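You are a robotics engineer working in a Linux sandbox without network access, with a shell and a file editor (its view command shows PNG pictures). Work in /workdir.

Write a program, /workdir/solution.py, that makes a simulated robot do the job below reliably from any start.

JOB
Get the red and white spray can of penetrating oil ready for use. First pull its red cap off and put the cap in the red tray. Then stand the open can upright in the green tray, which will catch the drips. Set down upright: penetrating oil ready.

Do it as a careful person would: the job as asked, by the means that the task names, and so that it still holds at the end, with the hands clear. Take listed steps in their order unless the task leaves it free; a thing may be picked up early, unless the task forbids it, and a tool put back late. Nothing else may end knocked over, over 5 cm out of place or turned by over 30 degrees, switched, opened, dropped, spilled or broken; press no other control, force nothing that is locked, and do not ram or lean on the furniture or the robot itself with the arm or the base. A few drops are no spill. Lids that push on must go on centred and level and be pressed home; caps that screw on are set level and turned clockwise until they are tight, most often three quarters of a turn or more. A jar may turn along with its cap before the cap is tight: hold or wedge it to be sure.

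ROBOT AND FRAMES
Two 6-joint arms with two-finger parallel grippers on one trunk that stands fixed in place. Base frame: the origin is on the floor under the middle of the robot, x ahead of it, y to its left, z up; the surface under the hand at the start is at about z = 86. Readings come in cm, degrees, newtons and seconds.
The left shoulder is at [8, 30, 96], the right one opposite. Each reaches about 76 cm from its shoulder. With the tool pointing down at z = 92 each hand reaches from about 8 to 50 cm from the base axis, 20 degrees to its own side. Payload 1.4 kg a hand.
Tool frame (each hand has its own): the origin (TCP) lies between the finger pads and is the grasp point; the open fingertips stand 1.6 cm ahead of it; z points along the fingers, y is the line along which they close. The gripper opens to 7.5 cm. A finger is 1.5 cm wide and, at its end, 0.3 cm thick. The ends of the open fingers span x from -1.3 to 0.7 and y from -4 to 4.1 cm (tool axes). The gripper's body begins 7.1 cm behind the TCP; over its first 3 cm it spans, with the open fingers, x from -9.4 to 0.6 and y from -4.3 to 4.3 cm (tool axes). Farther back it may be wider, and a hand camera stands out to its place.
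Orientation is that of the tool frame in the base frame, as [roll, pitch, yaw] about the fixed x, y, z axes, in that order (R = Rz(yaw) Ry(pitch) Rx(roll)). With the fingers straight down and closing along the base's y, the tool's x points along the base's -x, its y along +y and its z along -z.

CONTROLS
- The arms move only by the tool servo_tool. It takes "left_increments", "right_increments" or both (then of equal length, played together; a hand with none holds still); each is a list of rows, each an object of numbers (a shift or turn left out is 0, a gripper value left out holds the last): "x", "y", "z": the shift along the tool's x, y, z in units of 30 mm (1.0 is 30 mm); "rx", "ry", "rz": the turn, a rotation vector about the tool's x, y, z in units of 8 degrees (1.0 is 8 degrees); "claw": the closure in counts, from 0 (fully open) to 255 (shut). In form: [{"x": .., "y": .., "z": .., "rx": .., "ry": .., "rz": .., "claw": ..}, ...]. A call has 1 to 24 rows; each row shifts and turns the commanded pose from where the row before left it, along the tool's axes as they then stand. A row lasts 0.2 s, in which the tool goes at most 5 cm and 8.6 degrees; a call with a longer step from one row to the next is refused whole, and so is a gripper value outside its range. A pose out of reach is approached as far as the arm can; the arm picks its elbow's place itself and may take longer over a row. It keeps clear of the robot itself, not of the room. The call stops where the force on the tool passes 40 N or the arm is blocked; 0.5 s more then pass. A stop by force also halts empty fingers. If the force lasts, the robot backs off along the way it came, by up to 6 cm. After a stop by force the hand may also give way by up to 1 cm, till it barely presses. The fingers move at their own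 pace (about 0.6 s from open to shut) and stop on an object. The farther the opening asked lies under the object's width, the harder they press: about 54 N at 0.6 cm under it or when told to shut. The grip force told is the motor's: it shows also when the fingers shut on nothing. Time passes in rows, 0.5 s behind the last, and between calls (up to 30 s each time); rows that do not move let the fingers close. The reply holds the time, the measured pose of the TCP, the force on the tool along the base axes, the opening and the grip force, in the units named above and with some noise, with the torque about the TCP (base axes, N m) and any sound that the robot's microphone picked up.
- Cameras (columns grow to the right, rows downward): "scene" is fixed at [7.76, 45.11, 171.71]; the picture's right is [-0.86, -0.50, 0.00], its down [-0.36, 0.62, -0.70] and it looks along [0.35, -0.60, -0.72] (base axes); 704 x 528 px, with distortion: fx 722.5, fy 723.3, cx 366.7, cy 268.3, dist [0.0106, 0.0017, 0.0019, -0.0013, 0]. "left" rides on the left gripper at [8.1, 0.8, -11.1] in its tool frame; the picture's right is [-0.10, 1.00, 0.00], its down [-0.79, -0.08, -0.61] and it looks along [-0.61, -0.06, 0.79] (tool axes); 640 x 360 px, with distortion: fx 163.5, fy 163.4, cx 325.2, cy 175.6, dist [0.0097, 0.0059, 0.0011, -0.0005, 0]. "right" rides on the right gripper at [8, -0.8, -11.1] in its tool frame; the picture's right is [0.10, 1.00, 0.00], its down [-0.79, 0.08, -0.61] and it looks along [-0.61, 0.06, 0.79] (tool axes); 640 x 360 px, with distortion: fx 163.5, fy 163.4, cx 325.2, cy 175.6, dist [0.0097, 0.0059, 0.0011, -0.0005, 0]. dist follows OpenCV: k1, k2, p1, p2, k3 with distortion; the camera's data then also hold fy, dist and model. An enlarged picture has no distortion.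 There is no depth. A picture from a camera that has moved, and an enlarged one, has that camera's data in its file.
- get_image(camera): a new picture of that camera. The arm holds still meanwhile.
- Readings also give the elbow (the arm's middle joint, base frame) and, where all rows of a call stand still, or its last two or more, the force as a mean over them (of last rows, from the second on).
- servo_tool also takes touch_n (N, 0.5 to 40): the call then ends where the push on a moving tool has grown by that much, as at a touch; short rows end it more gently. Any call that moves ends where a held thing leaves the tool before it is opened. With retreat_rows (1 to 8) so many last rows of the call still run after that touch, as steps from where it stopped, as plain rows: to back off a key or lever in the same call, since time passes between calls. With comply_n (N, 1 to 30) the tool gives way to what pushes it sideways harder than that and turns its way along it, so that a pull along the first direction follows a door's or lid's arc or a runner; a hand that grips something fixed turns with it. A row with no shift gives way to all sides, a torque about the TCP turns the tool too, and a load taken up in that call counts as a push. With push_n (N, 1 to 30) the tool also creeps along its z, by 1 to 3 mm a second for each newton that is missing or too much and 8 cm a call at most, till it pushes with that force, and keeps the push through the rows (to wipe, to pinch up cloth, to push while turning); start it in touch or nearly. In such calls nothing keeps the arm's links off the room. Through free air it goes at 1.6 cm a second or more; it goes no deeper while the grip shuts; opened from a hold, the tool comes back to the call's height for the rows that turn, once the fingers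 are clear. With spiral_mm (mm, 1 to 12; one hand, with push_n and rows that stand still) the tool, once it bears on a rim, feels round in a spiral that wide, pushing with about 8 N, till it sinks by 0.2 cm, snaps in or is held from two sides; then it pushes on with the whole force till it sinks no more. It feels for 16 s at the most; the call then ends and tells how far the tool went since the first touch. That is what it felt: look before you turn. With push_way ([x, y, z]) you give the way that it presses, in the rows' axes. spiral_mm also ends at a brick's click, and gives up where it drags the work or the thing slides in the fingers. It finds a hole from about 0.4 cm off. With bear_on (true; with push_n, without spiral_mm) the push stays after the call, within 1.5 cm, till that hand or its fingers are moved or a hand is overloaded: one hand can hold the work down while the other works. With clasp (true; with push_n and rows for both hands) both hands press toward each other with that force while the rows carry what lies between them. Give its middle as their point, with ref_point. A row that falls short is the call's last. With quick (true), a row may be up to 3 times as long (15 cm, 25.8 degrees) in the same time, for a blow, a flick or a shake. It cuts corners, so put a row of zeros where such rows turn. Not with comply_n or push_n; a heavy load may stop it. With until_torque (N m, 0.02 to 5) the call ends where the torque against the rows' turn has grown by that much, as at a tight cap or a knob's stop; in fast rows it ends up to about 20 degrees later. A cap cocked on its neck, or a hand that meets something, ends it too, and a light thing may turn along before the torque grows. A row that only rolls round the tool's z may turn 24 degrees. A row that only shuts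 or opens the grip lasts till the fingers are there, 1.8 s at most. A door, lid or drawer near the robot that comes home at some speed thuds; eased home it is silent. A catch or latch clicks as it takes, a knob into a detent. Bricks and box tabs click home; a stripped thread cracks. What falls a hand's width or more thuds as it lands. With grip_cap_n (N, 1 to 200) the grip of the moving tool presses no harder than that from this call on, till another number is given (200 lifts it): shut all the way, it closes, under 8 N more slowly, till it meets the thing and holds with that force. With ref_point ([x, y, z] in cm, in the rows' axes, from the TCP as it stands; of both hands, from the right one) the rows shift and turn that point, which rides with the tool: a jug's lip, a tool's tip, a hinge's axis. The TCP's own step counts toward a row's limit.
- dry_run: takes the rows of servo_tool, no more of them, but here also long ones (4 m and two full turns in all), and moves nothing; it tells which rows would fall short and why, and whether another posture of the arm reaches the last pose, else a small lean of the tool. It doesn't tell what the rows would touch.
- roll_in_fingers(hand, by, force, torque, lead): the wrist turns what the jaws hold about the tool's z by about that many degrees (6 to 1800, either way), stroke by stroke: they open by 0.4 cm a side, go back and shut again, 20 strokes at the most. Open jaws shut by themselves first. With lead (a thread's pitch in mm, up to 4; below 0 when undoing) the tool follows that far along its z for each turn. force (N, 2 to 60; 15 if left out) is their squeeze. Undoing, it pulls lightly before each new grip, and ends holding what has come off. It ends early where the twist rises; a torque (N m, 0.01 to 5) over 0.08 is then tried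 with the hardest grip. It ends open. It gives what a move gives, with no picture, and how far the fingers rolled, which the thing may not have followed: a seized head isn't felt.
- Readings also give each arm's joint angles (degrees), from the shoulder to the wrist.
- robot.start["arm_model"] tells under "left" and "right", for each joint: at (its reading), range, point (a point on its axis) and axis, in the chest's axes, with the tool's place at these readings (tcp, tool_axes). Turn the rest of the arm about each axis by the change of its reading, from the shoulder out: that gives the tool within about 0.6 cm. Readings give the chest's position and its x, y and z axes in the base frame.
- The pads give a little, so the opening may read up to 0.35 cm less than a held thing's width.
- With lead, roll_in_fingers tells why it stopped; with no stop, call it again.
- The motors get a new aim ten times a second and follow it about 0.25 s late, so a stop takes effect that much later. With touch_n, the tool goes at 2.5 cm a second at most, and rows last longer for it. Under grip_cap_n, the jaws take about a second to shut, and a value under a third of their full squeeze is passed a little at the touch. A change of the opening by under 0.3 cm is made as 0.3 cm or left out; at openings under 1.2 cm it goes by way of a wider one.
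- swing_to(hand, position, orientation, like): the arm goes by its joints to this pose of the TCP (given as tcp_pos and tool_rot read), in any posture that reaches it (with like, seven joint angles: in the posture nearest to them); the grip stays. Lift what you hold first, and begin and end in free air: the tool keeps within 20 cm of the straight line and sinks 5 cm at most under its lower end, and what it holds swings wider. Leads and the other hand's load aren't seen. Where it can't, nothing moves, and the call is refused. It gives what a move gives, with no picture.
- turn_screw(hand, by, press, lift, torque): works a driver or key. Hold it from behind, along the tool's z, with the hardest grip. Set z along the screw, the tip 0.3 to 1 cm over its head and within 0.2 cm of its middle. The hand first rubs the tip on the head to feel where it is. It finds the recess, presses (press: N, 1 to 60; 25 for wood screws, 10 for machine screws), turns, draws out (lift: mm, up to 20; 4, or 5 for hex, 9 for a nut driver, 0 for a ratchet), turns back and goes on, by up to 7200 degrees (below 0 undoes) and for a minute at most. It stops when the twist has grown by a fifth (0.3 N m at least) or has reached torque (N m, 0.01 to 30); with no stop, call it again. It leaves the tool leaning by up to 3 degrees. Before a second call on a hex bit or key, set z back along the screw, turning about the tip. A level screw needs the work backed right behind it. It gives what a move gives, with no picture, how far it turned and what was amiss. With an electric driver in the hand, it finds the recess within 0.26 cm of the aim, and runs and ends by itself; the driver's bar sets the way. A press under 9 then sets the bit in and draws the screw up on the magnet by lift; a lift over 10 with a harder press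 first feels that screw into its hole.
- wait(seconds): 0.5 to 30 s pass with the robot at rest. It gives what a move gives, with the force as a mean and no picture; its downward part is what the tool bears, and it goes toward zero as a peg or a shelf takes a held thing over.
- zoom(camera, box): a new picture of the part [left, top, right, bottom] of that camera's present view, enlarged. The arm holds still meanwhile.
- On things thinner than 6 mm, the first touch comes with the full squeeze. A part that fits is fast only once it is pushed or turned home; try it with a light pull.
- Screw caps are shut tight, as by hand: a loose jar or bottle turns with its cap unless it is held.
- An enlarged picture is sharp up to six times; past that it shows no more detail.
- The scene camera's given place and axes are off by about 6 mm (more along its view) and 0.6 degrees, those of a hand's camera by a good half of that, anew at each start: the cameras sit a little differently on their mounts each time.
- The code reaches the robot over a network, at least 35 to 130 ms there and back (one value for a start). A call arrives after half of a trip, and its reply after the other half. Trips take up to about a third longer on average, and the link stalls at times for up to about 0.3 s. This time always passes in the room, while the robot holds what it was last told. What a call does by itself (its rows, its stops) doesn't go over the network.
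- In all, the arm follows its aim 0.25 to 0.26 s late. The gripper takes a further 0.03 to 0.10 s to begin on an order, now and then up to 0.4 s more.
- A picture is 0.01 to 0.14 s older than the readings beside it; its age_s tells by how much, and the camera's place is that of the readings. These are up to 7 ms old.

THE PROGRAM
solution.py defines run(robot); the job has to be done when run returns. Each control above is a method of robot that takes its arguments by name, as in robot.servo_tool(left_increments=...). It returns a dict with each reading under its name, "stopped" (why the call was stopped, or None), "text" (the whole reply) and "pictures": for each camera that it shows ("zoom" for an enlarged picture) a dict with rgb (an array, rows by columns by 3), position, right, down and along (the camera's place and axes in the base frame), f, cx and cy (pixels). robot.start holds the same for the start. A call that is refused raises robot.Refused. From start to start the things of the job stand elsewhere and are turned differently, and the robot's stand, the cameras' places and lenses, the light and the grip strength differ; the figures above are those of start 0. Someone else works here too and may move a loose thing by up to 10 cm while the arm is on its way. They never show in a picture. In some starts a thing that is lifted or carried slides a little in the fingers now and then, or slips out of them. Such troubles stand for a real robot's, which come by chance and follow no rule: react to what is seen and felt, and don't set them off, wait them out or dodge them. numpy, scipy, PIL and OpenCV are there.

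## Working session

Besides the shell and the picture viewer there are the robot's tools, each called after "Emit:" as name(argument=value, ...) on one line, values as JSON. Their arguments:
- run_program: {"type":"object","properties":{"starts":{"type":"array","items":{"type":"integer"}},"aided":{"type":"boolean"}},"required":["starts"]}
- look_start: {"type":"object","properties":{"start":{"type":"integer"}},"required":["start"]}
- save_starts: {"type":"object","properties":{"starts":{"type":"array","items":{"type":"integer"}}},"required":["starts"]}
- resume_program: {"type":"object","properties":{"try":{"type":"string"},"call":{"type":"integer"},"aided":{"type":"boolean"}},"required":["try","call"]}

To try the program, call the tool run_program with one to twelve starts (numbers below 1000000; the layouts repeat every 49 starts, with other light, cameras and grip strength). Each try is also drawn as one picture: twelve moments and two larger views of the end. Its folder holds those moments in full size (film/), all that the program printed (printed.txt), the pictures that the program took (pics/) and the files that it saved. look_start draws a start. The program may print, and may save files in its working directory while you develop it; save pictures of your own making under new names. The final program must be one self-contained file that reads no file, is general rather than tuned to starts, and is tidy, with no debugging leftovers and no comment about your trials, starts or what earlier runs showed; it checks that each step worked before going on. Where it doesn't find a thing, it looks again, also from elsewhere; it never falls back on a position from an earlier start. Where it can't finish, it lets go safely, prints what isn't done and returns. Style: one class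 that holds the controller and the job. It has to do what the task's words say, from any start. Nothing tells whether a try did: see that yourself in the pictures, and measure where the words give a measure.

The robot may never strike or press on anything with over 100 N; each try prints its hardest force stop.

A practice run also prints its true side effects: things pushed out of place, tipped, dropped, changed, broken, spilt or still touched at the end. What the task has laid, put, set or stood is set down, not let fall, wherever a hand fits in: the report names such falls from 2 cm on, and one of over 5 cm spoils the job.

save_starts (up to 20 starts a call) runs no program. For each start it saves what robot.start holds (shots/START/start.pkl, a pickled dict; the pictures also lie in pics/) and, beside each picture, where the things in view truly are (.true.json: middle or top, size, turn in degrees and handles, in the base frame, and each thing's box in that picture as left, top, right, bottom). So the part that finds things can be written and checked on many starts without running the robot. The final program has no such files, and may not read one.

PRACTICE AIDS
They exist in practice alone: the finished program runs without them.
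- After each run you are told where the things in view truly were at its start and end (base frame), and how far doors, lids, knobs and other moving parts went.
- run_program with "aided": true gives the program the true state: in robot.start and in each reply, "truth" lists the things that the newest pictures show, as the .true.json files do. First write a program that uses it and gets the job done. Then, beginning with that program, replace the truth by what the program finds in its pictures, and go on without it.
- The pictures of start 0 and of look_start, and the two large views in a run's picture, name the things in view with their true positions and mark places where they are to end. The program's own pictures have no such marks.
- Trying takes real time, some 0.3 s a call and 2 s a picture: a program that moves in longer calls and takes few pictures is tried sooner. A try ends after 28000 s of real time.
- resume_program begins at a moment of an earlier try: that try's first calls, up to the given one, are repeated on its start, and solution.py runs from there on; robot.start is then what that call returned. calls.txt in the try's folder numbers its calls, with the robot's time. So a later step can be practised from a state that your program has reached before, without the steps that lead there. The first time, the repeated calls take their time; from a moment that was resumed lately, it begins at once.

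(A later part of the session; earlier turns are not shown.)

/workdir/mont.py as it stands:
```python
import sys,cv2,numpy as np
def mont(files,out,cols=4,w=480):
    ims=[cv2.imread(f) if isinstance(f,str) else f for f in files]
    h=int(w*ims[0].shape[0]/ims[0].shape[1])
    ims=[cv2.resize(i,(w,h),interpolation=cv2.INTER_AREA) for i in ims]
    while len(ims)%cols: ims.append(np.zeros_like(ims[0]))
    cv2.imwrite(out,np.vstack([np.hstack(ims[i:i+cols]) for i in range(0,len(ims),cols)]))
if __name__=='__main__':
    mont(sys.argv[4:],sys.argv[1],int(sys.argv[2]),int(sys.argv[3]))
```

```bash
cd /workdir && cat src/30_plan.py src/90_dev.py build.sh
```

```text
    # ------------------------------------------------------------------ planning

    @staticmethod
    def slack(hand, position, tool):
        """Degrees left to the nearest joint limit at this pose; below zero it is out of reach."""
        upper, lower, link = 26.4, 25.23, 7.4
        x, y, z = np.moveaxis(tool, -1, 0)
        wrist = position - 16.64 * z - 4.38 * x - [6, 30 * SIDE[hand], 96]
        out = np.hypot(wrist[..., 0], wrist[..., 1])
        radial = wrist * [1, 1, 0] / out[..., None]
        swing = np.arcsin(np.clip((z * np.cross(UP, radial)).sum(-1), -1, 1))
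        dip = np.arctan2(-z[..., 2], (z * radial).sum(-1))
        u, v = out - 2 - link * np.cos(dip), wrist[..., 2] + link * np.sin(dip)
        bend = np.arccos(np.clip((u * u + v * v - upper ** 2 - lower ** 2) / (2 * upper * lower), -1, 1))
        shoulder = np.arctan2(u, v) - np.arctan2(lower * np.sin(bend), upper + lower * np.cos(bend))
        unrolled = -np.sin(dip)[..., None] * radial - np.cos(dip)[..., None] * UP
        roll = np.arctan2((y * unrolled).sum(-1), (x * unrolled).sum(-1))
        swing, dip, bend, shoulder, roll = np.degrees(np.broadcast_arrays(swing, dip, bend, shoulder, roll))
        return np.min([4 * (upper + lower - np.hypot(u, v)), 2 * (80 - abs(swing)), 118 - abs(roll),
                       88 - abs(dip + 76.2 - shoulder - bend), 156 - bend, shoulder + 88], 0)

    def tray_distance(self, points, colours=TRAYS):
        """How far points lie, seen from above, from the nearest of these trays."""
        distances = []
        for colour in colours:
            tray = self.known[colour]
            beyond = np.abs((points - tray['place']) @ tray['turn'])[..., :2] - TRAY.max()
            distances.append(np.linalg.norm(np.maximum(beyond, 0), axis=-1))
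        return np.min(distances, 0)

    def camera_room(self, position, tool, run_up=0.0):
        """The room between the trays and a hand's camera, which hangs under the level hand."""
        corner = position + tool @ CAMERA_CORNER
        back = tool[..., 2] * [1, 1, 0]
        beside = np.minimum(self.tray_distance(corner), self.tray_distance(corner - run_up * back))
        return np.maximum(beside - 1.8, 1.6 * (corner[..., 2] - BENCH - TRAY_RIM))

    def map_bench(self, view):
        """Maps how far each spot lies inside the bench's edge, and where it isn't seen to be free."""
        can, ticks = self.known['can']['place'], np.arange(-50.0, 51.0)
        ground = MIDDLE + np.stack(np.meshgrid(ticks, ticks, [0.0]), -1)[:, :, 0]
        bare = self.sample(view['bench'], self.project(view, ground)[0]) > 0.4
        hidden = self.tray_distance(ground) < 1.0
        sure = ndimage.binary_opening(bare, iterations=3) | (self.tray_distance(ground) == 0)
        top = np.zeros(bare.shape, np.uint8)
        cv2.fillConvexPoly(top, cv2.convexHull(np.int32(np.argwhere(sure)[:, ::-1])), 1)
        for height in np.arange(0, CAN_TOP + 1):
            sight = ground + (view['eye'] - ground) * height / (view['eye'][2] - BENCH)
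            hidden |= np.linalg.norm((sight - can)[..., :2], axis=-1) < RADIUS + 1
            if height <= TRAY_RIM:
                hidden |= self.tray_distance(sight) < 1.0
        doubtful = ndimage.binary_opening((top > 0) & ~bare & ~hidden, np.ones((2, 2)))
        self.inside_edge = ndimage.distance_transform_edt(top)
        self.clutter = ndimage.uniform_filter(doubtful.astype(float), 9)

    def on_map(self, layer, points):
        return self.sample(layer, (points - MIDDLE)[..., :2] + 50)

    def rate(self, hand, foot, headings, pitch, height):
        """How well a hand can take or leave a thing at this place from each of these headings."""
        tool, ahead = self.tool_axes(headings, pitch), self.forward(headings)
        grip = foot + UP * height
        slack = np.min([self.slack(hand, grip - back * ahead + up * UP, tool) + back / 2
                        for back, up in ((0, 0), (0, 5), (12, 5))], 0)
        room = self.camera_room(grip, tool, 4.0)
        if hand == 'left':
            can = self.known['can']['place'] - grip
            nearest = np.clip(ahead @ can, -30, -6)[:, None] * ahead
            room = np.minimum(room, np.linalg.norm((can - nearest)[:, :2], axis=1) - 9)
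        score = np.minimum(np.minimum(slack / 20, room / 3.5), 1)
        return score - 0.3 * self.on_map(self.clutter, grip + tool @ CAMERA_CORNER)

    def best_heading(self, hand, foot, pitch, height, wish):
        """The best heading for a hand at this place, and its score; near `wish`, all else equal."""
        headings = -SIDE[hand] * np.arange(-50.0, 126.0, 5.0)
        scores = self.rate(hand, foot, headings, pitch, height) - 0.003 * np.abs(headings - wish)
        return headings[np.argmax(scores)], scores.max()

    def plan_pull(self, foot, pitch, height):
        """Where the can should stand, and how the hands should face, to pull the cap off."""
        spots = np.vstack([foot, self.grid(np.array([48.0, 4.0, foot[2]]), 22, 1.5)])
        shift = np.linalg.norm(spots - foot, axis=1)
        room = np.minimum(self.tray_distance(spots) - RADIUS, self.on_map(self.inside_edge, spots) - RADIUS)
        cost = 0.2 + 0.004 * shift + 0.6 * self.on_map(self.clutter, spots)
        room[0], cost[0] = np.inf, 0.0
        headings = np.arange(65.0, 121.0, 4.0)[:, None]
        right = self.tool_axes(headings, pitch)
        grip = spots + UP * height
        comfort = np.minimum(self.slack('right', grip, right) / 15, room / 3.5)
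        comfort = np.minimum(comfort, self.camera_room(grip, right) / 3.5)
        cost = cost + 0.3 * self.on_map(self.clutter, grip + right @ CAMERA_CORNER)
        best = {'score': -np.inf}
        for apart, left_pitch in ((180, 35), (180, 27), (170, 35), (170, 27), (160, 27)):
            left = self.tool_axes(headings - apart, left_pitch)
            cap = spots + UP * (SEAM + CAP_GRIP)
            slack = np.min([self.slack('left', cap + lift * UP - back * self.forward(headings - apart), left)
                            for back, lift in ((0, 0), (0, 6), (10, 4))], 0)
            score = np.minimum(np.minimum(comfort, slack / 15), 1) - cost
            score -= 0.02 * (180 - apart) + 0.005 * (35 - left_pitch)
            i, j = np.unravel_index(np.argmax(score), score.shape)
            if score[i, j] > best['score']:
                best = {'score': score[i, j], 'spot': spots[j], 'stay': j == 0, 'right': headings[i, 0],
                        'left': headings[i, 0] - apart, 'left pitch': left_pitch}
        return best



import pickle, traceback
np.set_printoptions(precision=2, suppress=True, linewidth=200)


class Dev(OilCanJob):
    def __init__(self, robot):
        super().__init__(robot)
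        self.pics, self.lines = [], []
        self.calls = 0

    def log(self, text):
        self.lines.append(f'{self.now["time"]:6.1f} {text}')

    def note(self, view, thing, score):
        kind, place, turn, seen = thing['kind'], thing['place'], thing['turn'], thing['seen']
        entry = self.pics[view['index']]
        entry['fits'].append((kind, {'place': place, 'turn': turn, 'seen': seen, 'score': score}))
        name = {'can': 'penetrating oil can', 'open can': 'penetrating oil can', 'cap': 'lid', 'lying cap': 'lid', 'red': 'red reject tray', 'green': 'green pass tray'}[kind]
        true = [t for t in entry['truth'] or [] if t['name'] == name]
        err = place - (np.array(true[0]['centre']) - [0, 0, true[0]['size'][2] / 2]) if true else ''
        err = f'{err} tilt {true[0].get("tilt")}' if true and true[0].get('tilt') else err
        self.log(f'  #{view["index"]} {view["camera"]} {kind} {place} up {np.degrees(turn[:2, 2]).round(1)} seen {seen:.2f} score {score if score is None else round(score, 2)} err {err}')

    def make_view(self, picture, camera, about):
        view = super().make_view(picture, camera, about)
        view['index'] = len(self.pics)
        self.pics.append(dict(pic=picture, cam=camera, tag=f'{self.now["time"]:.0f}s', truth=self.robot.truth, mount=self.mount[camera], about=about, fits=[],
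                              read={k: v for k, v in self.now.items() if k not in ('pictures', 'truth')}))
        return view

    def send(self, hand, rows, **options):
        result = super().send(hand, rows, **options)
        L = self.now
        extra = [l for l in L['text'].split('\n') if l and not l.startswith(('time', 'left_', 'right_', 'chest', 'left joints', 'right joints'))]
        p, R = self.pose(hand)
        aim = getattr(self, 'wanted', None); self.wanted = None
        lead = f'L{self.aim[hand][0] - p} ' if self.held[hand] else ''
        self.log(f'c{self.robot.count} {hand[0]} {p} h{self.heading(hand):.0f} p{-np.degrees(np.arcsin(R[2, 2])):.0f} r{np.degrees(np.arcsin(R[2, 1])):.0f} ' + (f'e{p - aim} ' if aim is not None else '')
                 + lead + f'F{np.array(L[hand + "_contact_force"]).round(0)} gap {L[hand + "_finger_gap"]} g{L[hand + "_grasp_force"]:.0f} {options.get("push_n", "")} {str(extra)[:260] if extra else ""}')
        return result

    def move(self, hand, position, *a, **k):
        self.wanted = position
        return super().move(hand, position, *a, **k)


class Spy:
    def __init__(self, robot):
        self.inner, self.truth, self.count = robot, None, 0

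    def __getattr__(self, name):
        value = getattr(self.inner, name)
        if name in ('start', 'Refused'):
            return value

        def call(**k):
            reply = value(**k)
            self.count += 1
            self.truth = reply.get('truth')
            return reply
        return call


def run(robot):
    job = Dev(Spy(robot))
    try:
        job.run()
    except Exception:
        job.log(traceback.format_exc()); print("CRASH", traceback.format_exc()[-200:])
    pickle.dump(job.pics, open('log.pkl', 'wb'))
    open('log.txt', 'w').write('\n'.join(job.lines) + '\n')
#!/bin/bash
cd /workdir
if [ "$1" = final ]; then cat src/[0-8]*.py | grep -v '# DEBUG' > solution.py; else cat src/[0-9]*.py > solution.py; fi
python -c "import solution" && wc -l solution.py
```

```bash
cd /workdir && cat src/40_job.py
```

```text
    # ------------------------------------------------------------------ looking

    def look(self, camera, about=MIDDLE):
        picture = self.robot.get_image(camera=camera)['pictures'][camera]
        return self.make_view(picture, camera, about)

    def calibrate(self, hand):
        """Raises the hand and finds out from its fingertips where its camera really sits."""
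        self.go(hand, self.pose(hand)[0] + 9 * UP)
        for heading, pitch in ((0.0, 15.0), (-25.0, 5.0), (20.0, 0.0)):
            self.go(hand, np.array([36.0, 30.0 * SIDE[hand], 112.0]),
                    self.tool_axes(heading * SIDE[hand], pitch))
            picture = self.robot.zoom(camera=hand, box=[205, 110, 445, 245])['pictures']['zoom']
            offset = self.mount_offset(self.make_view(picture, hand, MIDDLE), *self.pose(hand))
            self.log(f'mount {hand} {offset}')  # DEBUG
            if offset is not None:
                self.mount[hand] = offset
                break
        self.park(hand)

    def find(self, scene, kinds):
        """Searches the whole bench for things, with the hand cameras too if need be."""
        found = {}
        for camera in ('scene', 'right', 'left'):
            missing = [kind for kind in kinds if kind not in found or found[kind]['score'] < 0.6]
            if not missing:
                break
            view = scene
            if camera in SIDE:
                side = SIDE[camera]
                self.go(camera, np.array([29.0, 24.0 * side, 107.0]),
                        self.tool_axes(-35.0 * side, 50.0))
                view = self.look(camera)
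                self.park(camera)
            for kind in missing:
                thing = self.locate(view, kind, MIDDLE, 45)
                if thing and (kind not in found or thing['score'] > found[kind]['score'] + 0.2):
                    found[kind] = dict(thing, view=view)
        return found

    def survey(self):
        """With the hands parked, finds all things anew and sees how far the job has got."""
        scene = self.look('scene')
        kind = 'can' if self.capped else 'open can'
        found = self.find(scene, (kind, *TRAYS))
        if len(found) < 3:
            raise RuntimeError('the can or a tray is not in sight')
        can = found.pop(kind)
        self.known = dict(found, can=can)
        self.map_bench(scene)
        self.capped = self.redness(can['view'], can, SEAM + np.array([1.0, 2.5, 4.0])) > 0.4
        if self.capped or self.empty_tray is None:
            self.empty_tray = self.shading(scene, found['red'])
        self.cap_stowed = self.cap_stowed and self.red_tray_filled(scene)
        if not self.capped and not self.cap_stowed:
            cap = self.find(scene, ('cap',)).get('cap')
            if cap and cap['score'] > 0.55 and self.tray_distance(cap['place'], ('red',)) > 1:
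                self.known['cap'] = cap
            else:
                self.cap_stowed = self.red_tray_filled(scene)
        offset = (can['place'] - found['green']['place']) @ found['green']['turn']
        self.can_stood = can['seen'] > 0.3 and (np.abs(offset[:2]) < TRAY - RADIUS + 0.7).all()
        self.log(f'survey capped {self.capped} stowed {self.cap_stowed} stood {self.can_stood} {offset}')  # DEBUG

    def red_tray_filled(self, scene):
        self.log(f'filled {np.std(self.shading(scene, self.known["red"]) - self.empty_tray):.2f}')  # DEBUG
        return np.std(self.shading(scene, self.known['red']) - self.empty_tray) > 0.13

    def glance(self):
        """Brings the trays and the held can up to date, as far as the scene camera shows them."""
        scene = self.look('scene')
        for colour in TRAYS:
            before = self.known[colour]
            tray = self.locate(scene, colour, np.r_[before['place'][:2], BENCH], 14)
            if tray and tray['score'] > 0.45 and tray['seen'] > 0.35:
                moved = np.linalg.norm(tray['place'] - before['place']) > 0.8
                self.known[colour] = tray if moved or tray['seen'] > 0.75 else before
        if self.held['right']:
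            foot = self.in_hand('right')['place']
            can = self.locate(scene, 'can' if self.capped else 'open can', foot - self.skew['right'], 6)
            if can and can['seen'] > 0.3:
                self.skew['right'] = foot - can['place']
            self.known['can']['place'] = foot - self.skew['right']
        return scene

    def in_hand(self, hand):
        """The thing in this hand, where the hand's readings have it."""
        position, tool = self.pose(hand)
        held = self.held[hand]
        return dict(held, place=position + tool @ held['place'], turn=tool @ held['turn'])

    def note_grip(self, hand, thing):
        position, tool = self.pose(hand)
        self.held[hand] = dict(thing, place=(thing['place'] - position) @ tool,
                               turn=tool.T @ thing['turn'])

    def check_grip(self, hand):
        """Looks whether the load still sits well in the fingers, and notes how; returns the view."""
        if not self.gripping(hand):
            raise RuntimeError(f'the {hand} hand has lost its load')
        before = self.in_hand(hand)
        view = self.look(hand, before['place'])
        thing = self.follow(view, before, 0.6, 3)
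        marks = [0.9, 1.2] if hand == 'right' else [1.5, 2.5]
        self.log(f'grip {hand}: ' + (f'red {self.redness(view, thing, marks):.2f} moved {(thing["place"] - before["place"]) @ self.yawed(self.heading(hand))}' if thing else 'none'))  # DEBUG
        if thing is None or self.redness(view, thing, marks) < 0.65:
            if hand == 'right':                         # the can may hang as low as the bench
                lowest = np.r_[before['place'][:2], BENCH + self.skew[hand][2]]
                self.note_grip(hand, dict(before, place=lowest))
            raise RuntimeError(f'the load has slid in the {hand} hand')
        if np.linalg.norm(thing['place'] - before['place']) > 0.4:
            self.note_grip(hand, thing)
        return view

    # ------------------------------------------------------------------ taking and putting

    def take(self, hand, kind, place, heading, pitch, height, force):
        """Closes in on a standing thing, looking after each step, and shuts the fingers on it."""
        steep = max(pitch - 35, 0) / 25

        def goal(thing, back, up):
            tool = self.tool_axes(0.0, max(pitch, min(pitch + 1.8 * up, 25.0)))
            offset = [-back * (1 - 0.3 * steep) - SHORT, 0, height + up + 0.6 * steep * back]
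            return thing['place'] + thing['turn'] @ offset, thing['turn'] @ tool

        expected = {'place': place, 'turn': self.level(hand, heading) @ self.yawed(heading)}
        self.travel(hand, *goal(expected, 13, 5.5))
        if hand == 'right':
            room = self.camera_room(*goal(expected, 0, 0), 4.0)
            self.glance()
            if self.camera_room(*goal(expected, 0, 0), 4.0) < min(room - 1, 1.5):
                raise RuntimeError('a tray has been moved into the way')
        thing = self.locate(self.look(hand, place), kind, place, 14)
        if thing is None or np.linalg.norm((thing['place'] - place)[:2]) > 4.5:
            raise RuntimeError(f'the {kind} is not where it was')
        swing = heading
        if thing['kind'] == 'lying cap':                # it is taken along its axis
            swing = 180 * (thing['turn'][:, 0] @ self.forward(heading) < 0)
        thing['turn'] = thing['turn'] @ self.yawed(swing)
        if thing['turn'][:, 0] @ self.forward(heading) < 0.85:
            raise RuntimeError('the cap does not lie as it seemed to')
        for back, up, slop in ((7, 2.8, 1.5), (4, 0.5, 0.6), (2.2, 0, 0.3), (0.9, 0, 0.3), (0, 0, 0.4)):
            for _ in range(3):
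                if not self.move(hand, *goal(thing, back, up), speed=6):
                    raise RuntimeError(f'the way to the {kind} is blocked')
                view = self.look(hand, thing['place'])
                thing = self.follow(view, thing, 0.25 + back / 12, 0.6 + back / 5)
                if thing is None or self.redness(view, thing, [0.9, 1.2, SEAM + 1.5]) < 0.45:
                    raise RuntimeError(f'the {kind} has been moved')
                error = (goal(thing, back, up)[0] - self.pose(hand)[0]) @ thing['turn']
                self.log(f'stage {back} error {error}')  # DEBUG
                if (np.abs(error) < slop + np.array([back / 3, 0, back / 4 + 0.15])).all():
                    break
        self.aim[hand] = self.pose(hand)
        if not self.shut_hand(hand, force):
            raise RuntimeError(f'the fingers missed the {kind}')
        self.upright[hand] = thing['turn'][:, 2] @ self.yawed(self.heading(hand))
        self.skew[hand] = thing['place'] - np.r_[place[:2], BENCH]
        self.note_grip(hand, dict(thing, kind='open can' if kind == 'can' else thing['kind']))
        self.held[hand]['place'][1] = self.held[hand]['turn'][1, 2] * -height   # the fingers centre it

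    def grip_pitch(self, hand):
        return np.degrees(np.arcsin(-self.held[hand]['turn'][2, 2]))

    def hold_at(self, hand, foot, heading, lean=0.0):
        """The tool's pose that has the held thing at this place, upright or leaning forward."""
        held = self.held[hand]
        tool = self.tool_axes(0.0, self.grip_pitch(hand))
        righting = Rotation.align_vectors([self.upright[hand]], [tool @ held['turn'][:, 2]])[0]
        facing = Rotation.from_euler('yz', [lean, heading], degrees=True)
        tool = (facing * righting).as_matrix() @ tool
        return foot - tool @ held['place'], tool

    def set_down(self, hand, foot, heading, lean=0.0):
        """Lowers the held thing till it stands, and makes sure that it isn't on a rim."""
        for height in (2.0, 0.8):
            self.go(hand, *self.hold_at(hand, foot + height * UP, heading, lean), 0.6, speed=5)
        self.sink(hand, *self.hold_at(hand, foot, heading, lean))
        self.log(f'set down error {self.in_hand(hand)["place"] - foot}')  # DEBUG
        self.check_grip(hand)
        if self.in_hand(hand)['place'][2] > foot[2] + 1.6:
            raise RuntimeError('the load came down on something')

    def carry_can(self, foot, heading):
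        """Carries the can in short legs, clear of the trays' rims, to hover over a place."""
        skew = self.skew['right']
        start, facing = self.in_hand('right')['place'] - skew, self.heading('right')
        legs = int(max(np.linalg.norm((foot - start)[:2]) / 9, abs(heading - facing) / 25)) + 1
        for share in np.linspace(0, 1, legs + 1)[int(start[2] > BENCH + TRAY_RIM + 0.8):]:
            place = np.r_[(start + share * (foot - start))[:2], BENCH + HOVER] + skew
            self.go('right', *self.hold_at('right', place, facing + share * (heading - facing)),
                    0.8, speed=8)
            self.check_grip('right')

    def put_aside(self, hand):
        """Stands the load, by feel, on the nearest free spot of the bench."""
        skew, heading = self.skew[hand], self.heading(hand)
        foot = self.in_hand(hand)['place'] - skew
        spots = self.grid(np.r_[foot[:2], BENCH], 20, 1.0)
        room = np.minimum(self.tray_distance(spots), self.on_map(self.inside_edge, spots) + 1) - RADIUS
        grips, tool = self.hold_at(hand, spots, heading)
        room = np.min([room, self.camera_room(grips, tool) + 1, self.slack(hand, grips, tool) / 3], 0)
        if hand == 'left':
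            can = self.known['can']['place']
            away = (foot - can) * [1, 1, 0] - 2 * self.forward(heading)
            room = np.minimum(room, (spots - can) @ away / np.linalg.norm(away) - 11)
        distance = np.linalg.norm((spots - foot)[:, :2], axis=1)
        cost = distance + 10 * np.maximum(1.0 - room, 0) + 20 * self.on_map(self.clutter, spots)
        spot = spots[np.argmin(cost)]
        if distance[np.argmin(cost)] > 1.5:
            for place in (foot, spot):
                place = np.r_[place[:2], max(foot[2], BENCH + HOVER)]
                self.go(hand, *self.hold_at(hand, place + skew, heading), 0.8, speed=8)
            self.go(hand, *self.hold_at(hand, spot + skew + 1.5 * UP, heading), speed=5)
        self.sink(hand, *self.hold_at(hand, spot + skew, heading))

    def let_go(self):
        """Sets down what the hands hold and parks them."""
        for hand in SIDE:
            if self.held[hand] and self.gripping(hand) and (hand == 'right' or not self.capped):
                self.put_aside(hand)
            if self.pose(hand)[0][0] > 28 or self.now[hand + '_finger_gap'] < 7:
                self.withdraw(hand)
                self.park(hand)

    # ------------------------------------------------------------------ the job

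    def hold_can(self):
        """Takes the can with the right hand and stands it where both hands reach it well."""
        foot = self.known['can']['place']
        options = []
        for pitch, height in CAN_GRIPS:
            plan = self.plan_pull(foot, pitch, height)
            heading, score = self.best_heading('right', foot, pitch, height, plan['right'])
            direct = self.rate('right', foot, np.array([plan['right']]), pitch, height)[0]
            if plan['stay'] and direct > 0.35:
                heading, score = plan['right'], direct + 0.4
            options.append((min(plan['score'], score) + 0.2 * score - 0.04 * pitch,
                            heading, pitch, height))
        _, heading, pitch, height = max(options)
        self.take('right', 'can', foot, heading, pitch, height, FIRM)
        self.glance()
        plan = self.plan_pull(self.known['can']['place'], pitch, height)
        self.log(f'plan {pitch} {height} pick {heading} ' + ' '.join(f'{k} {np.round(v * 1.0, 2)}' for k, v in plan.items()))  # DEBUG
        if not plan['stay'] or abs(heading - plan['right']) > 7:
            self.carry_can(plan['spot'], plan['right'])
            self.set_down('right', plan['spot'] + self.skew['right'], plan['right'])
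            self.glance()
        return plan['left'], plan['left pitch']

    def pull_cap(self, heading, pitch):
        """Pulls the cap straight up, harder step by step, and holds the can down to match."""
        stand = self.pose('right')
        for _ in range(3):
            self.strain('right', stand, -1.0)
        self.take('left', 'can', self.known['can']['place'], heading, pitch, SEAM + CAP_GRIP, GENTLE)
        can, grip = self.in_hand('left'), self.pose('left')
        self.note_grip('left', dict(can, kind='cap', place=can['place'] + SEAM * can['turn'][:, 2]))
        for step in range(20):
            if step == 9:
                self.shut_hand('left', FIRM)
            if self.now['right_contact_force'][2] + self.now['left_contact_force'][2] < 4:
                self.strain('right', stand, -1.3)
            self.strain('left', grip, 1.0)
            can_rise = max(self.pose('right')[0][2] - stand[0][2], 0)
            if self.pose('left')[0][2] - grip[0][2] - can_rise > 1.8:
                break
        else:
            raise RuntimeError('the cap did not come off')
        self.log(f'pulled in {step + 1} steps')  # DEBUG
        self.capped = False
        self.go('left', grip[0] + 5.5 * UP, grip[1], 0.8, speed=5)
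        self.relax('right')
        self.check_grip('left')
        self.go('left', grip[0] + 5.5 * UP - 10 * self.forward(heading), grip[1], speed=8)

    def fetch_cap(self):
        """Takes the loose cap from the bench with the left hand."""
        cap = self.known.get('cap')
        if cap is None:
            raise RuntimeError('the cap is not in sight')
        headings = np.arange(-150.0, 100.0, 5.0)
        if cap['kind'] == 'lying cap':
            axis = np.degrees(np.arctan2(cap['turn'][1, 0], cap['turn'][0, 0]))
            headings = (axis + np.array([0.0, 180.0]) + 180) % 360 - 180
        across = self.forward(headings + 90)
        room = np.minimum(*(self.tray_distance(cap['place'] + side * across) for side in (-4.2, 4.2)))
        scores = {pitch: np.minimum(self.rate('left', cap['place'], headings, pitch, CAP_GRIP), room)
                  - 0.001 * np.abs(headings + 40) - 0.005 * pitch for pitch in (42.0, 55.0, 68.0)}
        pitch = max(scores, key=lambda option: scores[option].max())
        self.log(f'fetch {cap["kind"]} pitch {pitch} heading {headings[np.argmax(scores[pitch])]} score {scores[pitch].max():.2f}')  # DEBUG
        self.take('left', 'cap', cap['place'], headings[np.argmax(scores[pitch])], pitch, CAP_GRIP, GENTLE)
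        self.go('left', self.pose('left')[0] + 6 * UP, speed=6)
        self.check_grip('left')

    def stow_cap(self):
        """Sets the cap down in the red tray."""
        self.glance()
        tray = self.known['red']
        pitch = np.clip(self.grip_pitch('left'), 32, 40)
        lean = pitch - self.grip_pitch('left')
        hover = HOVER + RADIUS * abs(np.sin(np.radians(lean)))
        heading, score = self.best_heading('left', tray['place'], pitch, CAP_GRIP, self.heading('left'))
        self.log(f'put left {score:.2f} at {heading}')  # DEBUG
        before = tray['place'] + (hover + 0.8) * UP - 5 * self.forward(heading)
        self.travel('left', *self.hold_at('left', before, heading, lean))
        tray = self.locate(self.check_grip('left'), 'red', tray['place'], 14)
        if tray is None:
            raise RuntimeError('the red tray is not in sight')
        self.upright['left'] = tray['turn'][:, 2] @ self.yawed(heading)
        self.go('left', *self.hold_at('left', tray['place'] + hover * UP, heading, lean), speed=6)
        tray = self.follow(self.check_grip('left'), tray, 0.5, 1.5)
        if tray is None:
            raise RuntimeError('the red tray has been moved')
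        self.set_down('left', tray['place'] + (TRAY_FLOOR + hover - HOVER) * UP, heading, lean)
        self.withdraw('left')
        self.park('left')
        self.cap_stowed = self.red_tray_filled(self.glance())
        if not self.cap_stowed:
            raise RuntimeError('the cap is not in the red tray')

    def fetch_can(self):
        """Takes the open can with the right hand."""
        foot = self.known['can']['place']
        options = []
        for pitch, height in CAN_GRIPS:
            heading, score = self.best_heading('right', foot, pitch, height, 40)
            options.append((score - 0.05 * pitch, heading, pitch, height))
        self.take('right', 'open can', foot, *max(options)[1:], FIRM)
        self.glance()

    def stand_can(self):
        """Centres the can over the green tray, as the scene camera sees both, and sets it down."""
        grip = self.grip_pitch('right'), np.linalg.norm(self.held['right']['place'])
        for _ in range(5):
            tray = self.known['green']['place']
            heading, score = self.best_heading('right', tray, *grip, self.heading('right'))
            self.log(f'put right {score:.2f} at {heading}')  # DEBUG
            self.carry_can(tray, heading)
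            self.glance()
            tray = self.known['green']['place']
            if np.linalg.norm((tray - self.known['can']['place'])[:2]) < 0.7:
                break
        else:
            raise RuntimeError('the can does not get over the green tray')
        self.set_down('right', np.r_[tray[:2], BENCH + TRAY_FLOOR] + self.skew['right'], heading)
        self.withdraw('right')
        self.park('right')

    def work(self):
        """Does the steps that the last survey showed to be still open."""
        if not self.cap_stowed:
            if self.capped:
                self.pull_cap(*self.hold_can())
            else:
                self.fetch_cap()
            self.stow_cap()
        if not self.can_stood:
            if not self.held['right']:
                self.fetch_can()
            self.stand_can()

    def run(self):
        for hand in SIDE:
            self.calibrate(hand)
        for attempts_left in range(ATTEMPTS, -1, -1):
            try:
                self.let_go()
                self.survey()
                if self.cap_stowed and self.can_stood or not attempts_left:
                    break
                self.work()
            except (RuntimeError, self.robot.Refused) as setback:
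                print(f'Setback: {setback}.')
                self.log(f'SETBACK {setback}')  # DEBUG
        undone = [text for text, done in (('the cap is still on the can', not self.capped),
                                          ('the cap is not in the red tray', self.cap_stowed),
                                          ('the can does not stand in the green tray', self.can_stood))
                  if not done]
        print(f'Not done: {"; ".join(undone)}.' if undone else 'Penetrating oil ready.')


def run(robot):
    OilCanJob(robot).run()
```

```bash
cd /workdir && cat sm.py fv.py t_acc.py; ls runs; cut -c1-210 runs/015_start22/log.txt | sed -n '60,150p'
```

```text
# sm.py RUNPREFIX : one-line summaries
import sys,glob,re,pickle,numpy as np
for d in sorted(glob.glob(f'runs/{sys.argv[1]}_*'),key=lambda d:int(d.split('start')[1])):
    try: L=open(d+'/log.txt').read().split('\n')
    except: print(d,'no log'); continue
    g=lambda p:[m.group(1) for l in L for m in [re.search(p,l)] if m]
    print(d[5:], 't',L[-2][:6].strip(),'steps',g(r'pulled in (\d+)'),'sd',g(r'set down error (.*)'),'fill',g(r'filled (.*)'),'fin',g(r'survey.*(\[.*)')[-1:], 'reach',len(g('(out of reach)')),'over',len(g('(travel over)')),g('SETBACK (.*)') or '')
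# fv.py RUN cols idx... : logged pictures with their fits
from off import *
import sys
from mont import mont
G,new=load(); run=sys.argv[1]; L=pickle.load(open(f'runs/{run}/log.pkl','rb')); cols=int(sys.argv[2]); ims=[]
for i in map(int,sys.argv[3:]):
    e=L[i]; J=new(); J.mount[e['cam']]=e['mount']; v=J.make_view(e['pic'],e['cam'],e['about'])
    im=draw(J,v,e['fits'],2)
    im=im[:560,260:1020] if e['cam']!='scene' else cv2.resize(im,(760,560),interpolation=cv2.INTER_AREA)
    im=im.copy(); cv2.putText(im,f"{i} {e['cam']} {e['tag']}",(5,550),0,.8,(0,255,255),2); ims.append(im)
mont(ims,'v/a.png',cols,min(760,1900//cols))
import pickle,numpy as np,sys
np.set_printoptions(precision=2,suppress=True,linewidth=200)
def T(e,n):
    t=[t for t in e['truth'] or [] if t['name']==n]
    return np.array(t[0]['centre'])-[0,0,t[0]['size'][2]/2] if t else None
for run in sys.argv[1:]:
    L=pickle.load(open(f'runs/{run}/log.pkl','rb')); last={}
    out=[]
    for i,e in enumerate(L):
        for n in ('penetrating oil can','green pass tray','red reject tray','lid'):
            p=T(e,n)
            if p is not None:
                if 'tray' in n and n in last and np.linalg.norm(p-last[n])>0.25: out.append(f'#{i} {n[:3]} moved {(p-last[n])[:2]}')
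                last[n]=p
        f=dict(e['fits'])
        if e['cam']=='right' and 'green' in f and 'open can' in f:
            d=f['green']['place']-f['open can']['place']; tr=last['green pass tray']-last['penetrating oil can']
            R=f['green']['turn']; d=d@R@np.array([[R[0,0],R[1,0],0],[R[0,1],R[1,1],0],[0,0,1]])
            out.append(f'#{i} rel err {d-tr} seen {f["green"]["seen"]:.2f}')
    print(run,'can off',(last['penetrating oil can']-last['green pass tray'])[:2],'cap off',(last['lid']-last['red reject tray'])[:2],'|',' ; '.join(out))
003_start10
004_start10
005_start10
006_start10
007_start0
007_start1
007_start18
007_start22
007_start30
007_start33
007_start34
007_start5
008_start10
009_start0
009_start1
009_start2
009_start22
009_start3
009_start6
010_start1
010_start2
010_start22
010_start3
010_start4
010_start5
010_start6
010_start7
010_start8
011_start22
012_start4
013_start7
014_start11
014_start12
014_start14
014_start22
014_start3
014_start33
014_start5
014_start9
015_start22
  48.3   #15 scene can [58.68  7.31 85.85] up [ 0. -0.] seen 0.76 score 1.0 err [-0.62 -0.59 -0.15] tilt 1
  49.8 c42 r [58.82  7.34 95.5 ] h93 p8 r-1 e[0.01 0.05 0.91] L[-0.03 -0.1  -0.98] F[-5. -2.  3.] gap 6.5 g56  
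  51.0 c43 r [58.82  7.34 95.46] h94 p7 r-2 e[0.01 0.05 0.96] L[-0.04 -0.15 -1.94] F[ 3. -0.  5.] gap 6.5 g58  
  52.1 c44 r [58.78  7.37 95.39] h94 p7 r-2 e[-0.03  0.08  0.93] L[-0.01 -0.23 -2.87] F[-2. -1.  6.] gap 6.5 g57  
  55.8 c45 l [ 53.18  19.79 107.35] h-67 p27 r0 e[-0.23  0.05  0.1 ] F[-5. -1. -3.] gap 7.49 g0  
  55.8   #16 left can [59.45  7.7  85.68] up [-0.4 -1.2] seen 0.68 score 0.93 err [ 0.15 -0.3  -0.32] tilt 1
  57.9 c47 l [ 56.02  14.03 104.59] h-68 p28 r0 e[-0.37 -0.18  0.08] F[-5.  1. -2.] gap 7.49 g0  
  57.9   #17 left can [59.5   7.75 85.85] up [-0.3 -1.6] seen 0.62 score None err [ 0.2  -0.25 -0.15] tilt 1
  57.9 stage 7 error [0.07 0.47 0.12]
  59.5 c49 l [ 57.9   11.47 102.74] h-67 p28 r2 e[0.24 0.03 0.39] F[-3.  1.  0.] gap 7.49 g0  
  59.5   #18 left can [59.46  7.75 85.93] up [-0.2 -1.8] seen 0.65 score None err [ 0.16 -0.25 -0.07] tilt 1
  59.5 stage 4 error [ 0.   -0.27 -0.29]
  60.8 c51 l [ 58.16   9.77 101.34] h-67 p29 r0 e[-0.19  0.04 -0.56] F[-6.  1. -2.] gap 7.49 g0  
  60.8   #19 left can [59.46  7.79 85.98] up [-0.1 -1.8] seen 0.57 score None err [ 0.16 -0.21 -0.02] tilt 1
  60.8 stage 2.2 error [0.08 0.21 0.61]
  62.1 c53 l [ 58.98   8.54 102.21] h-67 p28 r1 e[ 0.09 -0.03  0.3 ] F[-6.  2. -1.] gap 7.49 g0  
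  62.1   #20 left can [59.45  7.77 85.99] up [-0.2 -1.8] seen 0.64 score None err [ 0.15 -0.23 -0.01] tilt 1
  62.1 stage 0.9 error [-0.05 -0.11 -0.29]
  63.4 c55 l [ 59.39   7.81 101.87] h-67 p29 r1 e[ 0.18  0.08 -0.02] F[-13.   2.  -4.] gap 7.49 g0  
  63.4   #21 left can [59.5   7.79 85.97] up [-0.2 -1.9] seen 0.66 score None err [ 0.2  -0.21 -0.03] tilt 1
  63.4 stage 0 error [ 0.01 -0.17  0.01]
  65.8 c57 l [ 59.37   7.71 101.91] h-67 p29 r1 F[-2.  0.  1.] gap 6.5 g33  
  67.0 c58 l [ 59.42   7.79 101.96] h-67 p29 r1 e[ 0.05  0.08 -0.95] L[-0.03  0.02  0.91] F[-6.  1. -3.] gap 6.5 g33  
  68.4 c59 r [58.84  7.43 95.3 ] h94 p7 r-2 e[0.03 0.14 1.21] L[-0.07 -0.39 -4.08] F[1. 0. 8.] gap 6.5 g57  
  69.6 c60 l [ 59.41   7.79 102.01] h-67 p30 r1 e[ 0.04  0.08 -0.95] L[-0.06 -0.05  1.86] F[-8.  1. -6.] gap 6.5 g33  
  71.0 c61 r [58.86  7.42 95.2 ] h94 p7 r-2 e[0.05 0.13 1.2 ] L[-0.12 -0.52 -5.28] F[-4. -2.  8.] gap 6.5 g57  
  72.1 c62 l [ 59.44   7.86 102.03] h-66 p30 r1 e[ 0.07  0.15 -0.97] L[-0.13 -0.22  2.84] F[-6.  1. -7.] gap 6.5 g33  
  73.5 c63 r [58.86  7.47 95.13] h94 p7 r-2 e[0.05 0.18 1.23] L[-0.16 -0.71 -6.51] F[-0. -2. 11.] gap 6.5 g57  
  74.7 c64 l [ 59.45   7.93 102.1 ] h-66 p30 r1 e[ 0.08  0.22 -0.92] L[-0.21 -0.45  3.77] F[ 2.  0. -4.] gap 6.5 g33  
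  75.9 c65 l [ 59.48   8.04 102.12] h-66 p30 r1 e[ 0.11  0.33 -0.98] L[-0.32 -0.78  4.75] F[-6.  0. -9.] gap 6.5 g33  
  77.3 c66 r [58.87  7.45 95.05] h94 p7 r-2 e[0.06 0.16 1.21] L[-0.23 -0.85 -7.73] F[ 4.  0. 14.] gap 6.5 g57  
  78.5 c67 l [ 59.42   7.92 102.17] h-66 p30 r0 e[ 0.05  0.21 -0.96] L[-0.34 -0.96  5.7 ] F[ -8.   2. -13.] gap 6.5 g33  
  79.8 c68 r [58.91  7.5  94.98] h94 p7 r-2 e[0.1  0.21 1.23] L[-0.33 -1.06 -8.96] F[ 5.  0. 14.] gap 6.5 g56  
  81.0 c69 l [ 59.4    7.91 102.19] h-66 p30 r0 e[ 0.03  0.2  -0.96] L[-0.35 -1.17  6.68] F[-13.   2. -15.] gap 6.5 g32  
  82.4 c70 r [58.85  7.53 94.89] h94 p7 r-2 e[0.04 0.24 1.21] L[ -0.37  -1.3  -10.17] F[ 3. -0. 17.] gap 6.5 g57  ['heard: pop']
  83.8 c71 l [ 59.17   7.43 109.6 ] h-68 p27 r2 e[-0.2  -0.28  1.66] L[0.11 0.18 0.27] F[-7.  1. -4.] gap 6.5 g33  
  83.8 pulled in 8 steps
  85.1 c72 l [ 59.53   7.7  106.79] h-67 p29 r0 e[ 0.16 -0.01 -0.62] L[-0.05  0.19  0.89] F[ 3. -1.  0.] gap 6.5 g33  
  88.1 c73 r [58.73  7.57 95.45] h95 p7 r-2 L[ 0.12 -0.04 -0.55] F[-10.  -4.   1.] gap 6.5 g57  
  88.1   #22 left cap [ 59.59   7.32 103.8 ] up [-0.2  0.1] seen 0.91 score None err [ 0.09 -0.58 -0.1 ] tilt 1
  88.1 grip left: red 1.00 moved [ 0.04 -0.11 -0.05]
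  90.4 c75 l [ 55.99  16.63 107.49] h-66 p29 r1 e[ 0.53 -0.29  0.08] L[-0.57  0.49  0.8 ] F[ 6. -0.  2.] gap 6.5 g33  
  90.4   #23 scene red [72.16 21.2  86.  ] up [ 0. -0.] seen 0.87 score 0.99 err [-0.44 -0.5   0.  ]
  90.4   #23 scene green [ 58.94 -16.06  86.  ] up [-0. -0.] seen 0.36 score 0.56 err [-1.06 -0.56 -0.  ]
  90.4   #23 scene open can [55.17  5.52 85.73] up [0. 0.] seen 0.05 score 0.35 err [-4.13 -2.68 -0.27]
  90.4 put left 0.39 at -10.0
  93.7 c77 l [66.19 22.48 95.22] h-11 p34 r1 e[-0.93  0.45  0.49] L[0.36 0.04 0.31] F[-5.  1.  0.] gap 6.5 g33  
  93.7   #24 left cap [66.34 22.47 92.22] up [ 5.2 -2.1] seen 0.91 score None err [ 0.24 -0.33  0.02] tilt 3
  93.7 grip left: red 1.00 moved [ 0.04 -0.06 -0.04]
  93.7   #24 left red [73.61 21.43 85.79] up [-0. -1.] seen 0.88 score 0.93 err [ 1.01 -0.27 -0.21]
  96.2 c79 l [73.77 21.43 94.25] h-10 p31 r1 e[0.34 0.02 0.53] L[ 0.02  0.02 -0.23] F[-6.  1. -0.] gap 6.5 g33  
  96.2   #25 left cap [74.07 21.39 91.24] up [ 2.1 -0.9] seen 0.99 score None err [ 0.27 -0.41  0.04] tilt 1
  96.2 grip left: red 1.00 moved [ 0.07 -0.05 -0.05]
  96.2   #25 left red [72.99 21.22 85.98] up [-0.  -0.8] seen 0.77 score None err [ 0.39 -0.48 -0.02]
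  97.7 c81 l [72.7  21.23 89.81] h-10 p34 r1 e[-0.1   0.03 -1.8 ] L[ 0.12 -0.02  1.57] F[ 9. -1.  0.] gap 6.5 g32  
  98.9 c82 l [72.85 21.19 91.57] h-10 p32 r1 e[ 0.05 -0.01 -0.04] L[ 0.08 -0.01  1.61] F[10. -1.  0.] gap 6.5 g33  
 100.0 c83 l [72.78 21.18 90.8 ] h-10 p32 r1 e[-0.02 -0.02  0.39] L[0.1  0.01 1.22] F[9. 0. 0.] gap 6.5 g33  
 102.0 c84 l [72.9  21.12 89.5 ] h-10 p32 r1 L[-0.1   0.08 -0.7 ] F[1. 0. 2.] gap 6.5 g33  
 103.4 c85 l [73.42 21.06 89.41] h-10 p30 r1 L[-0.62  0.14 -1.91] F[2. 0. 3.] gap 6.5 g33  
 104.8 c86 l [73.41 21.04 89.46] h-10 p30 r1 L[ 0.01  0.02 -0.05] F[-8.  1. -0.] gap 6.5 g33  
 104.8 set down error [ 0.71 -0.17 -0.14]
 104.8   #26 left cap [73.62 21.   86.41] up [ 2.3 -1. ] seen 0.43 score None err [ 0.22 -0.4   0.01]
 104.8 grip left: red 1.00 moved [-0.07 -0.07 -0.11]
 106.1 c88 l [73.42 21.03 89.46] h-10 p30 r1 L[-0.01  0.01  0.  ] F[-8.  1. -1.] gap 6.5 g33  
 108.3 c89 l [73.43 21.13 89.52] h-10 p30 r1 F[-1.  0.  0.] gap 7.49 g0  
 109.7 c90 l [72.78 21.11 89.76] h-10 p32 r1 e[-0.16 -0.11 -1.96] F[ 5. -0. -2.] gap 7.49 g0  
 111.7 c91 l [70.05 21.58 93.22] h-10 p30 r1 e[ 0.07 -0.16  0.5 ] F[ 7. -0.  0.] gap 7.49 g0  
 113.0 c92 l [63.72 22.69 96.37] h-10 p29 r0 e[ 0.14 -0.17  0.35] F[ 4. -1. -0.] gap 7.49 g0  
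 116.8 c93 l [ 25.87  32.14 104.01] h0 p45 r-0 e[-0.13  0.14  0.01] F[ 2. -1. -1.] gap 7.49 g0  
 116.8   #27 scene red [72.47 21.16 86.  ] up [ 0. -0.] seen 0.77 score 0.99 err [-0.43 -0.44  0.  ]
 116.8   #27 scene green [ 58.95 -16.09  86.  ] up [-0. -0.] seen 0.37 score 0.55 err [-1.05 -0.59 -0.  ]
 116.8   #27 scene open can [58.64  7.69 85.74] up [-0. -0.] seen 0.80 score 0.93 err [-0.66 -0.51 -0.26]
 116.8 filled 0.40
 116.8 put right 0.90 at 60.0
 118.6 c95 r [58.96  7.77 97.01] h93 p10 r3 e[-0.11 -0.16 -3.44] L[0.2  0.08 2.88] F[-8. -4. -2.] gap 6.5 g57  ['right hand out of reach, approached as far as the arm can: row 4 (row 4: the arm is stretched; sh
 119.6 c96 r [58.99  7.76 96.85] h93 p10 r3 e[-0.08 -0.17 -3.6 ] L[0.23 0.21 5.73] F[-1. -1. -5.] gap 6.5 g57  ['right hand out of reach, approached as far as the arm can: row 2 (row 2: the arm is stretched; sh
 120.5 c97 r [59.12  7.82 98.15] h93 p9 r1 e[ 0.05 -0.11 -2.3 ] L[0.1  0.2  5.44] F[ 2.  0. -5.] gap 6.5 g57  ['right hand out of reach, approached as far as the arm can: row 2 (row 2: the arm is stretched; sho
 120.5   #28 right open can [58.92  8.6  89.63] up [1.3 1.5] seen 0.59 score None err [-0.38  0.6   1.73] tilt 5
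 120.5 grip right: red 1.00 moved [ 0.39 -0.03 -0.03]
 122.6 c99 r [ 58.57   0.33 100.73] h84 p8 r0 e[-0.49  0.31  0.28] L[ 0.53 -0.24  2.45] F[ 6.  1. -4.] gap 6.5 g57  
 122.6   #29 right open can [58.78  1.04 92.24] up [-0.3  0.5] seen 0.50 score None err [-0.22 -0.16  1.24] tilt 3
 122.6 grip right: red 1.00 moved [ 0.19 -0.15 -0.01]
 124.7 c101 r [ 59.    -7.99 100.65] h72 p9 r-0 e[-0.05 -0.12  0.2 ] L[ 0.57 -0.13  2.25] F[ 6.  1. -4.] gap 6.5 g57  
 124.7   #30 right open can [59.33 -7.22 92.15] up [0.1 1.2] seen 0.59 score None err [-0.27 -0.02  1.15] tilt 3
 124.7 grip right: red 1.00 moved [ 0.4  -0.02 -0.01]
 126.5 c103 r [ 59.02 -15.67 100.52] h60 p9 r0 e[-0.02  0.08  0.07] L[ 0.59 -0.21  2.18] F[ 5.  0. -3.] gap 6.5 g57  
 126.5   #31 right open can [ 59.26 -15.2   92.07] up [0.3 0.2] seen 0.61 score None err [-0.44 -0.3   1.07] tilt 3
 126.5 grip right: red 1.00 moved [0.03 0.04 0.03]
 126.5   #32 scene red [72.47 21.16 86.  ] up [ 0. -0.] seen 0.77 score 0.99 err [-0.43 -0.44 -0.  ]
 126.5   #32 scene green [ 58.91 -16.18  86.  ] up [ 0. -0.] seen 0.77 score 0.71 err [-1.09 -0.68 -0.  ]
 126.5   #32 scene open can [ 58.3  -15.69  90.77] up [0. 0.] seen 0.46 score 0.93 err [-1.4  -0.79 -0.23] tilt 3
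```

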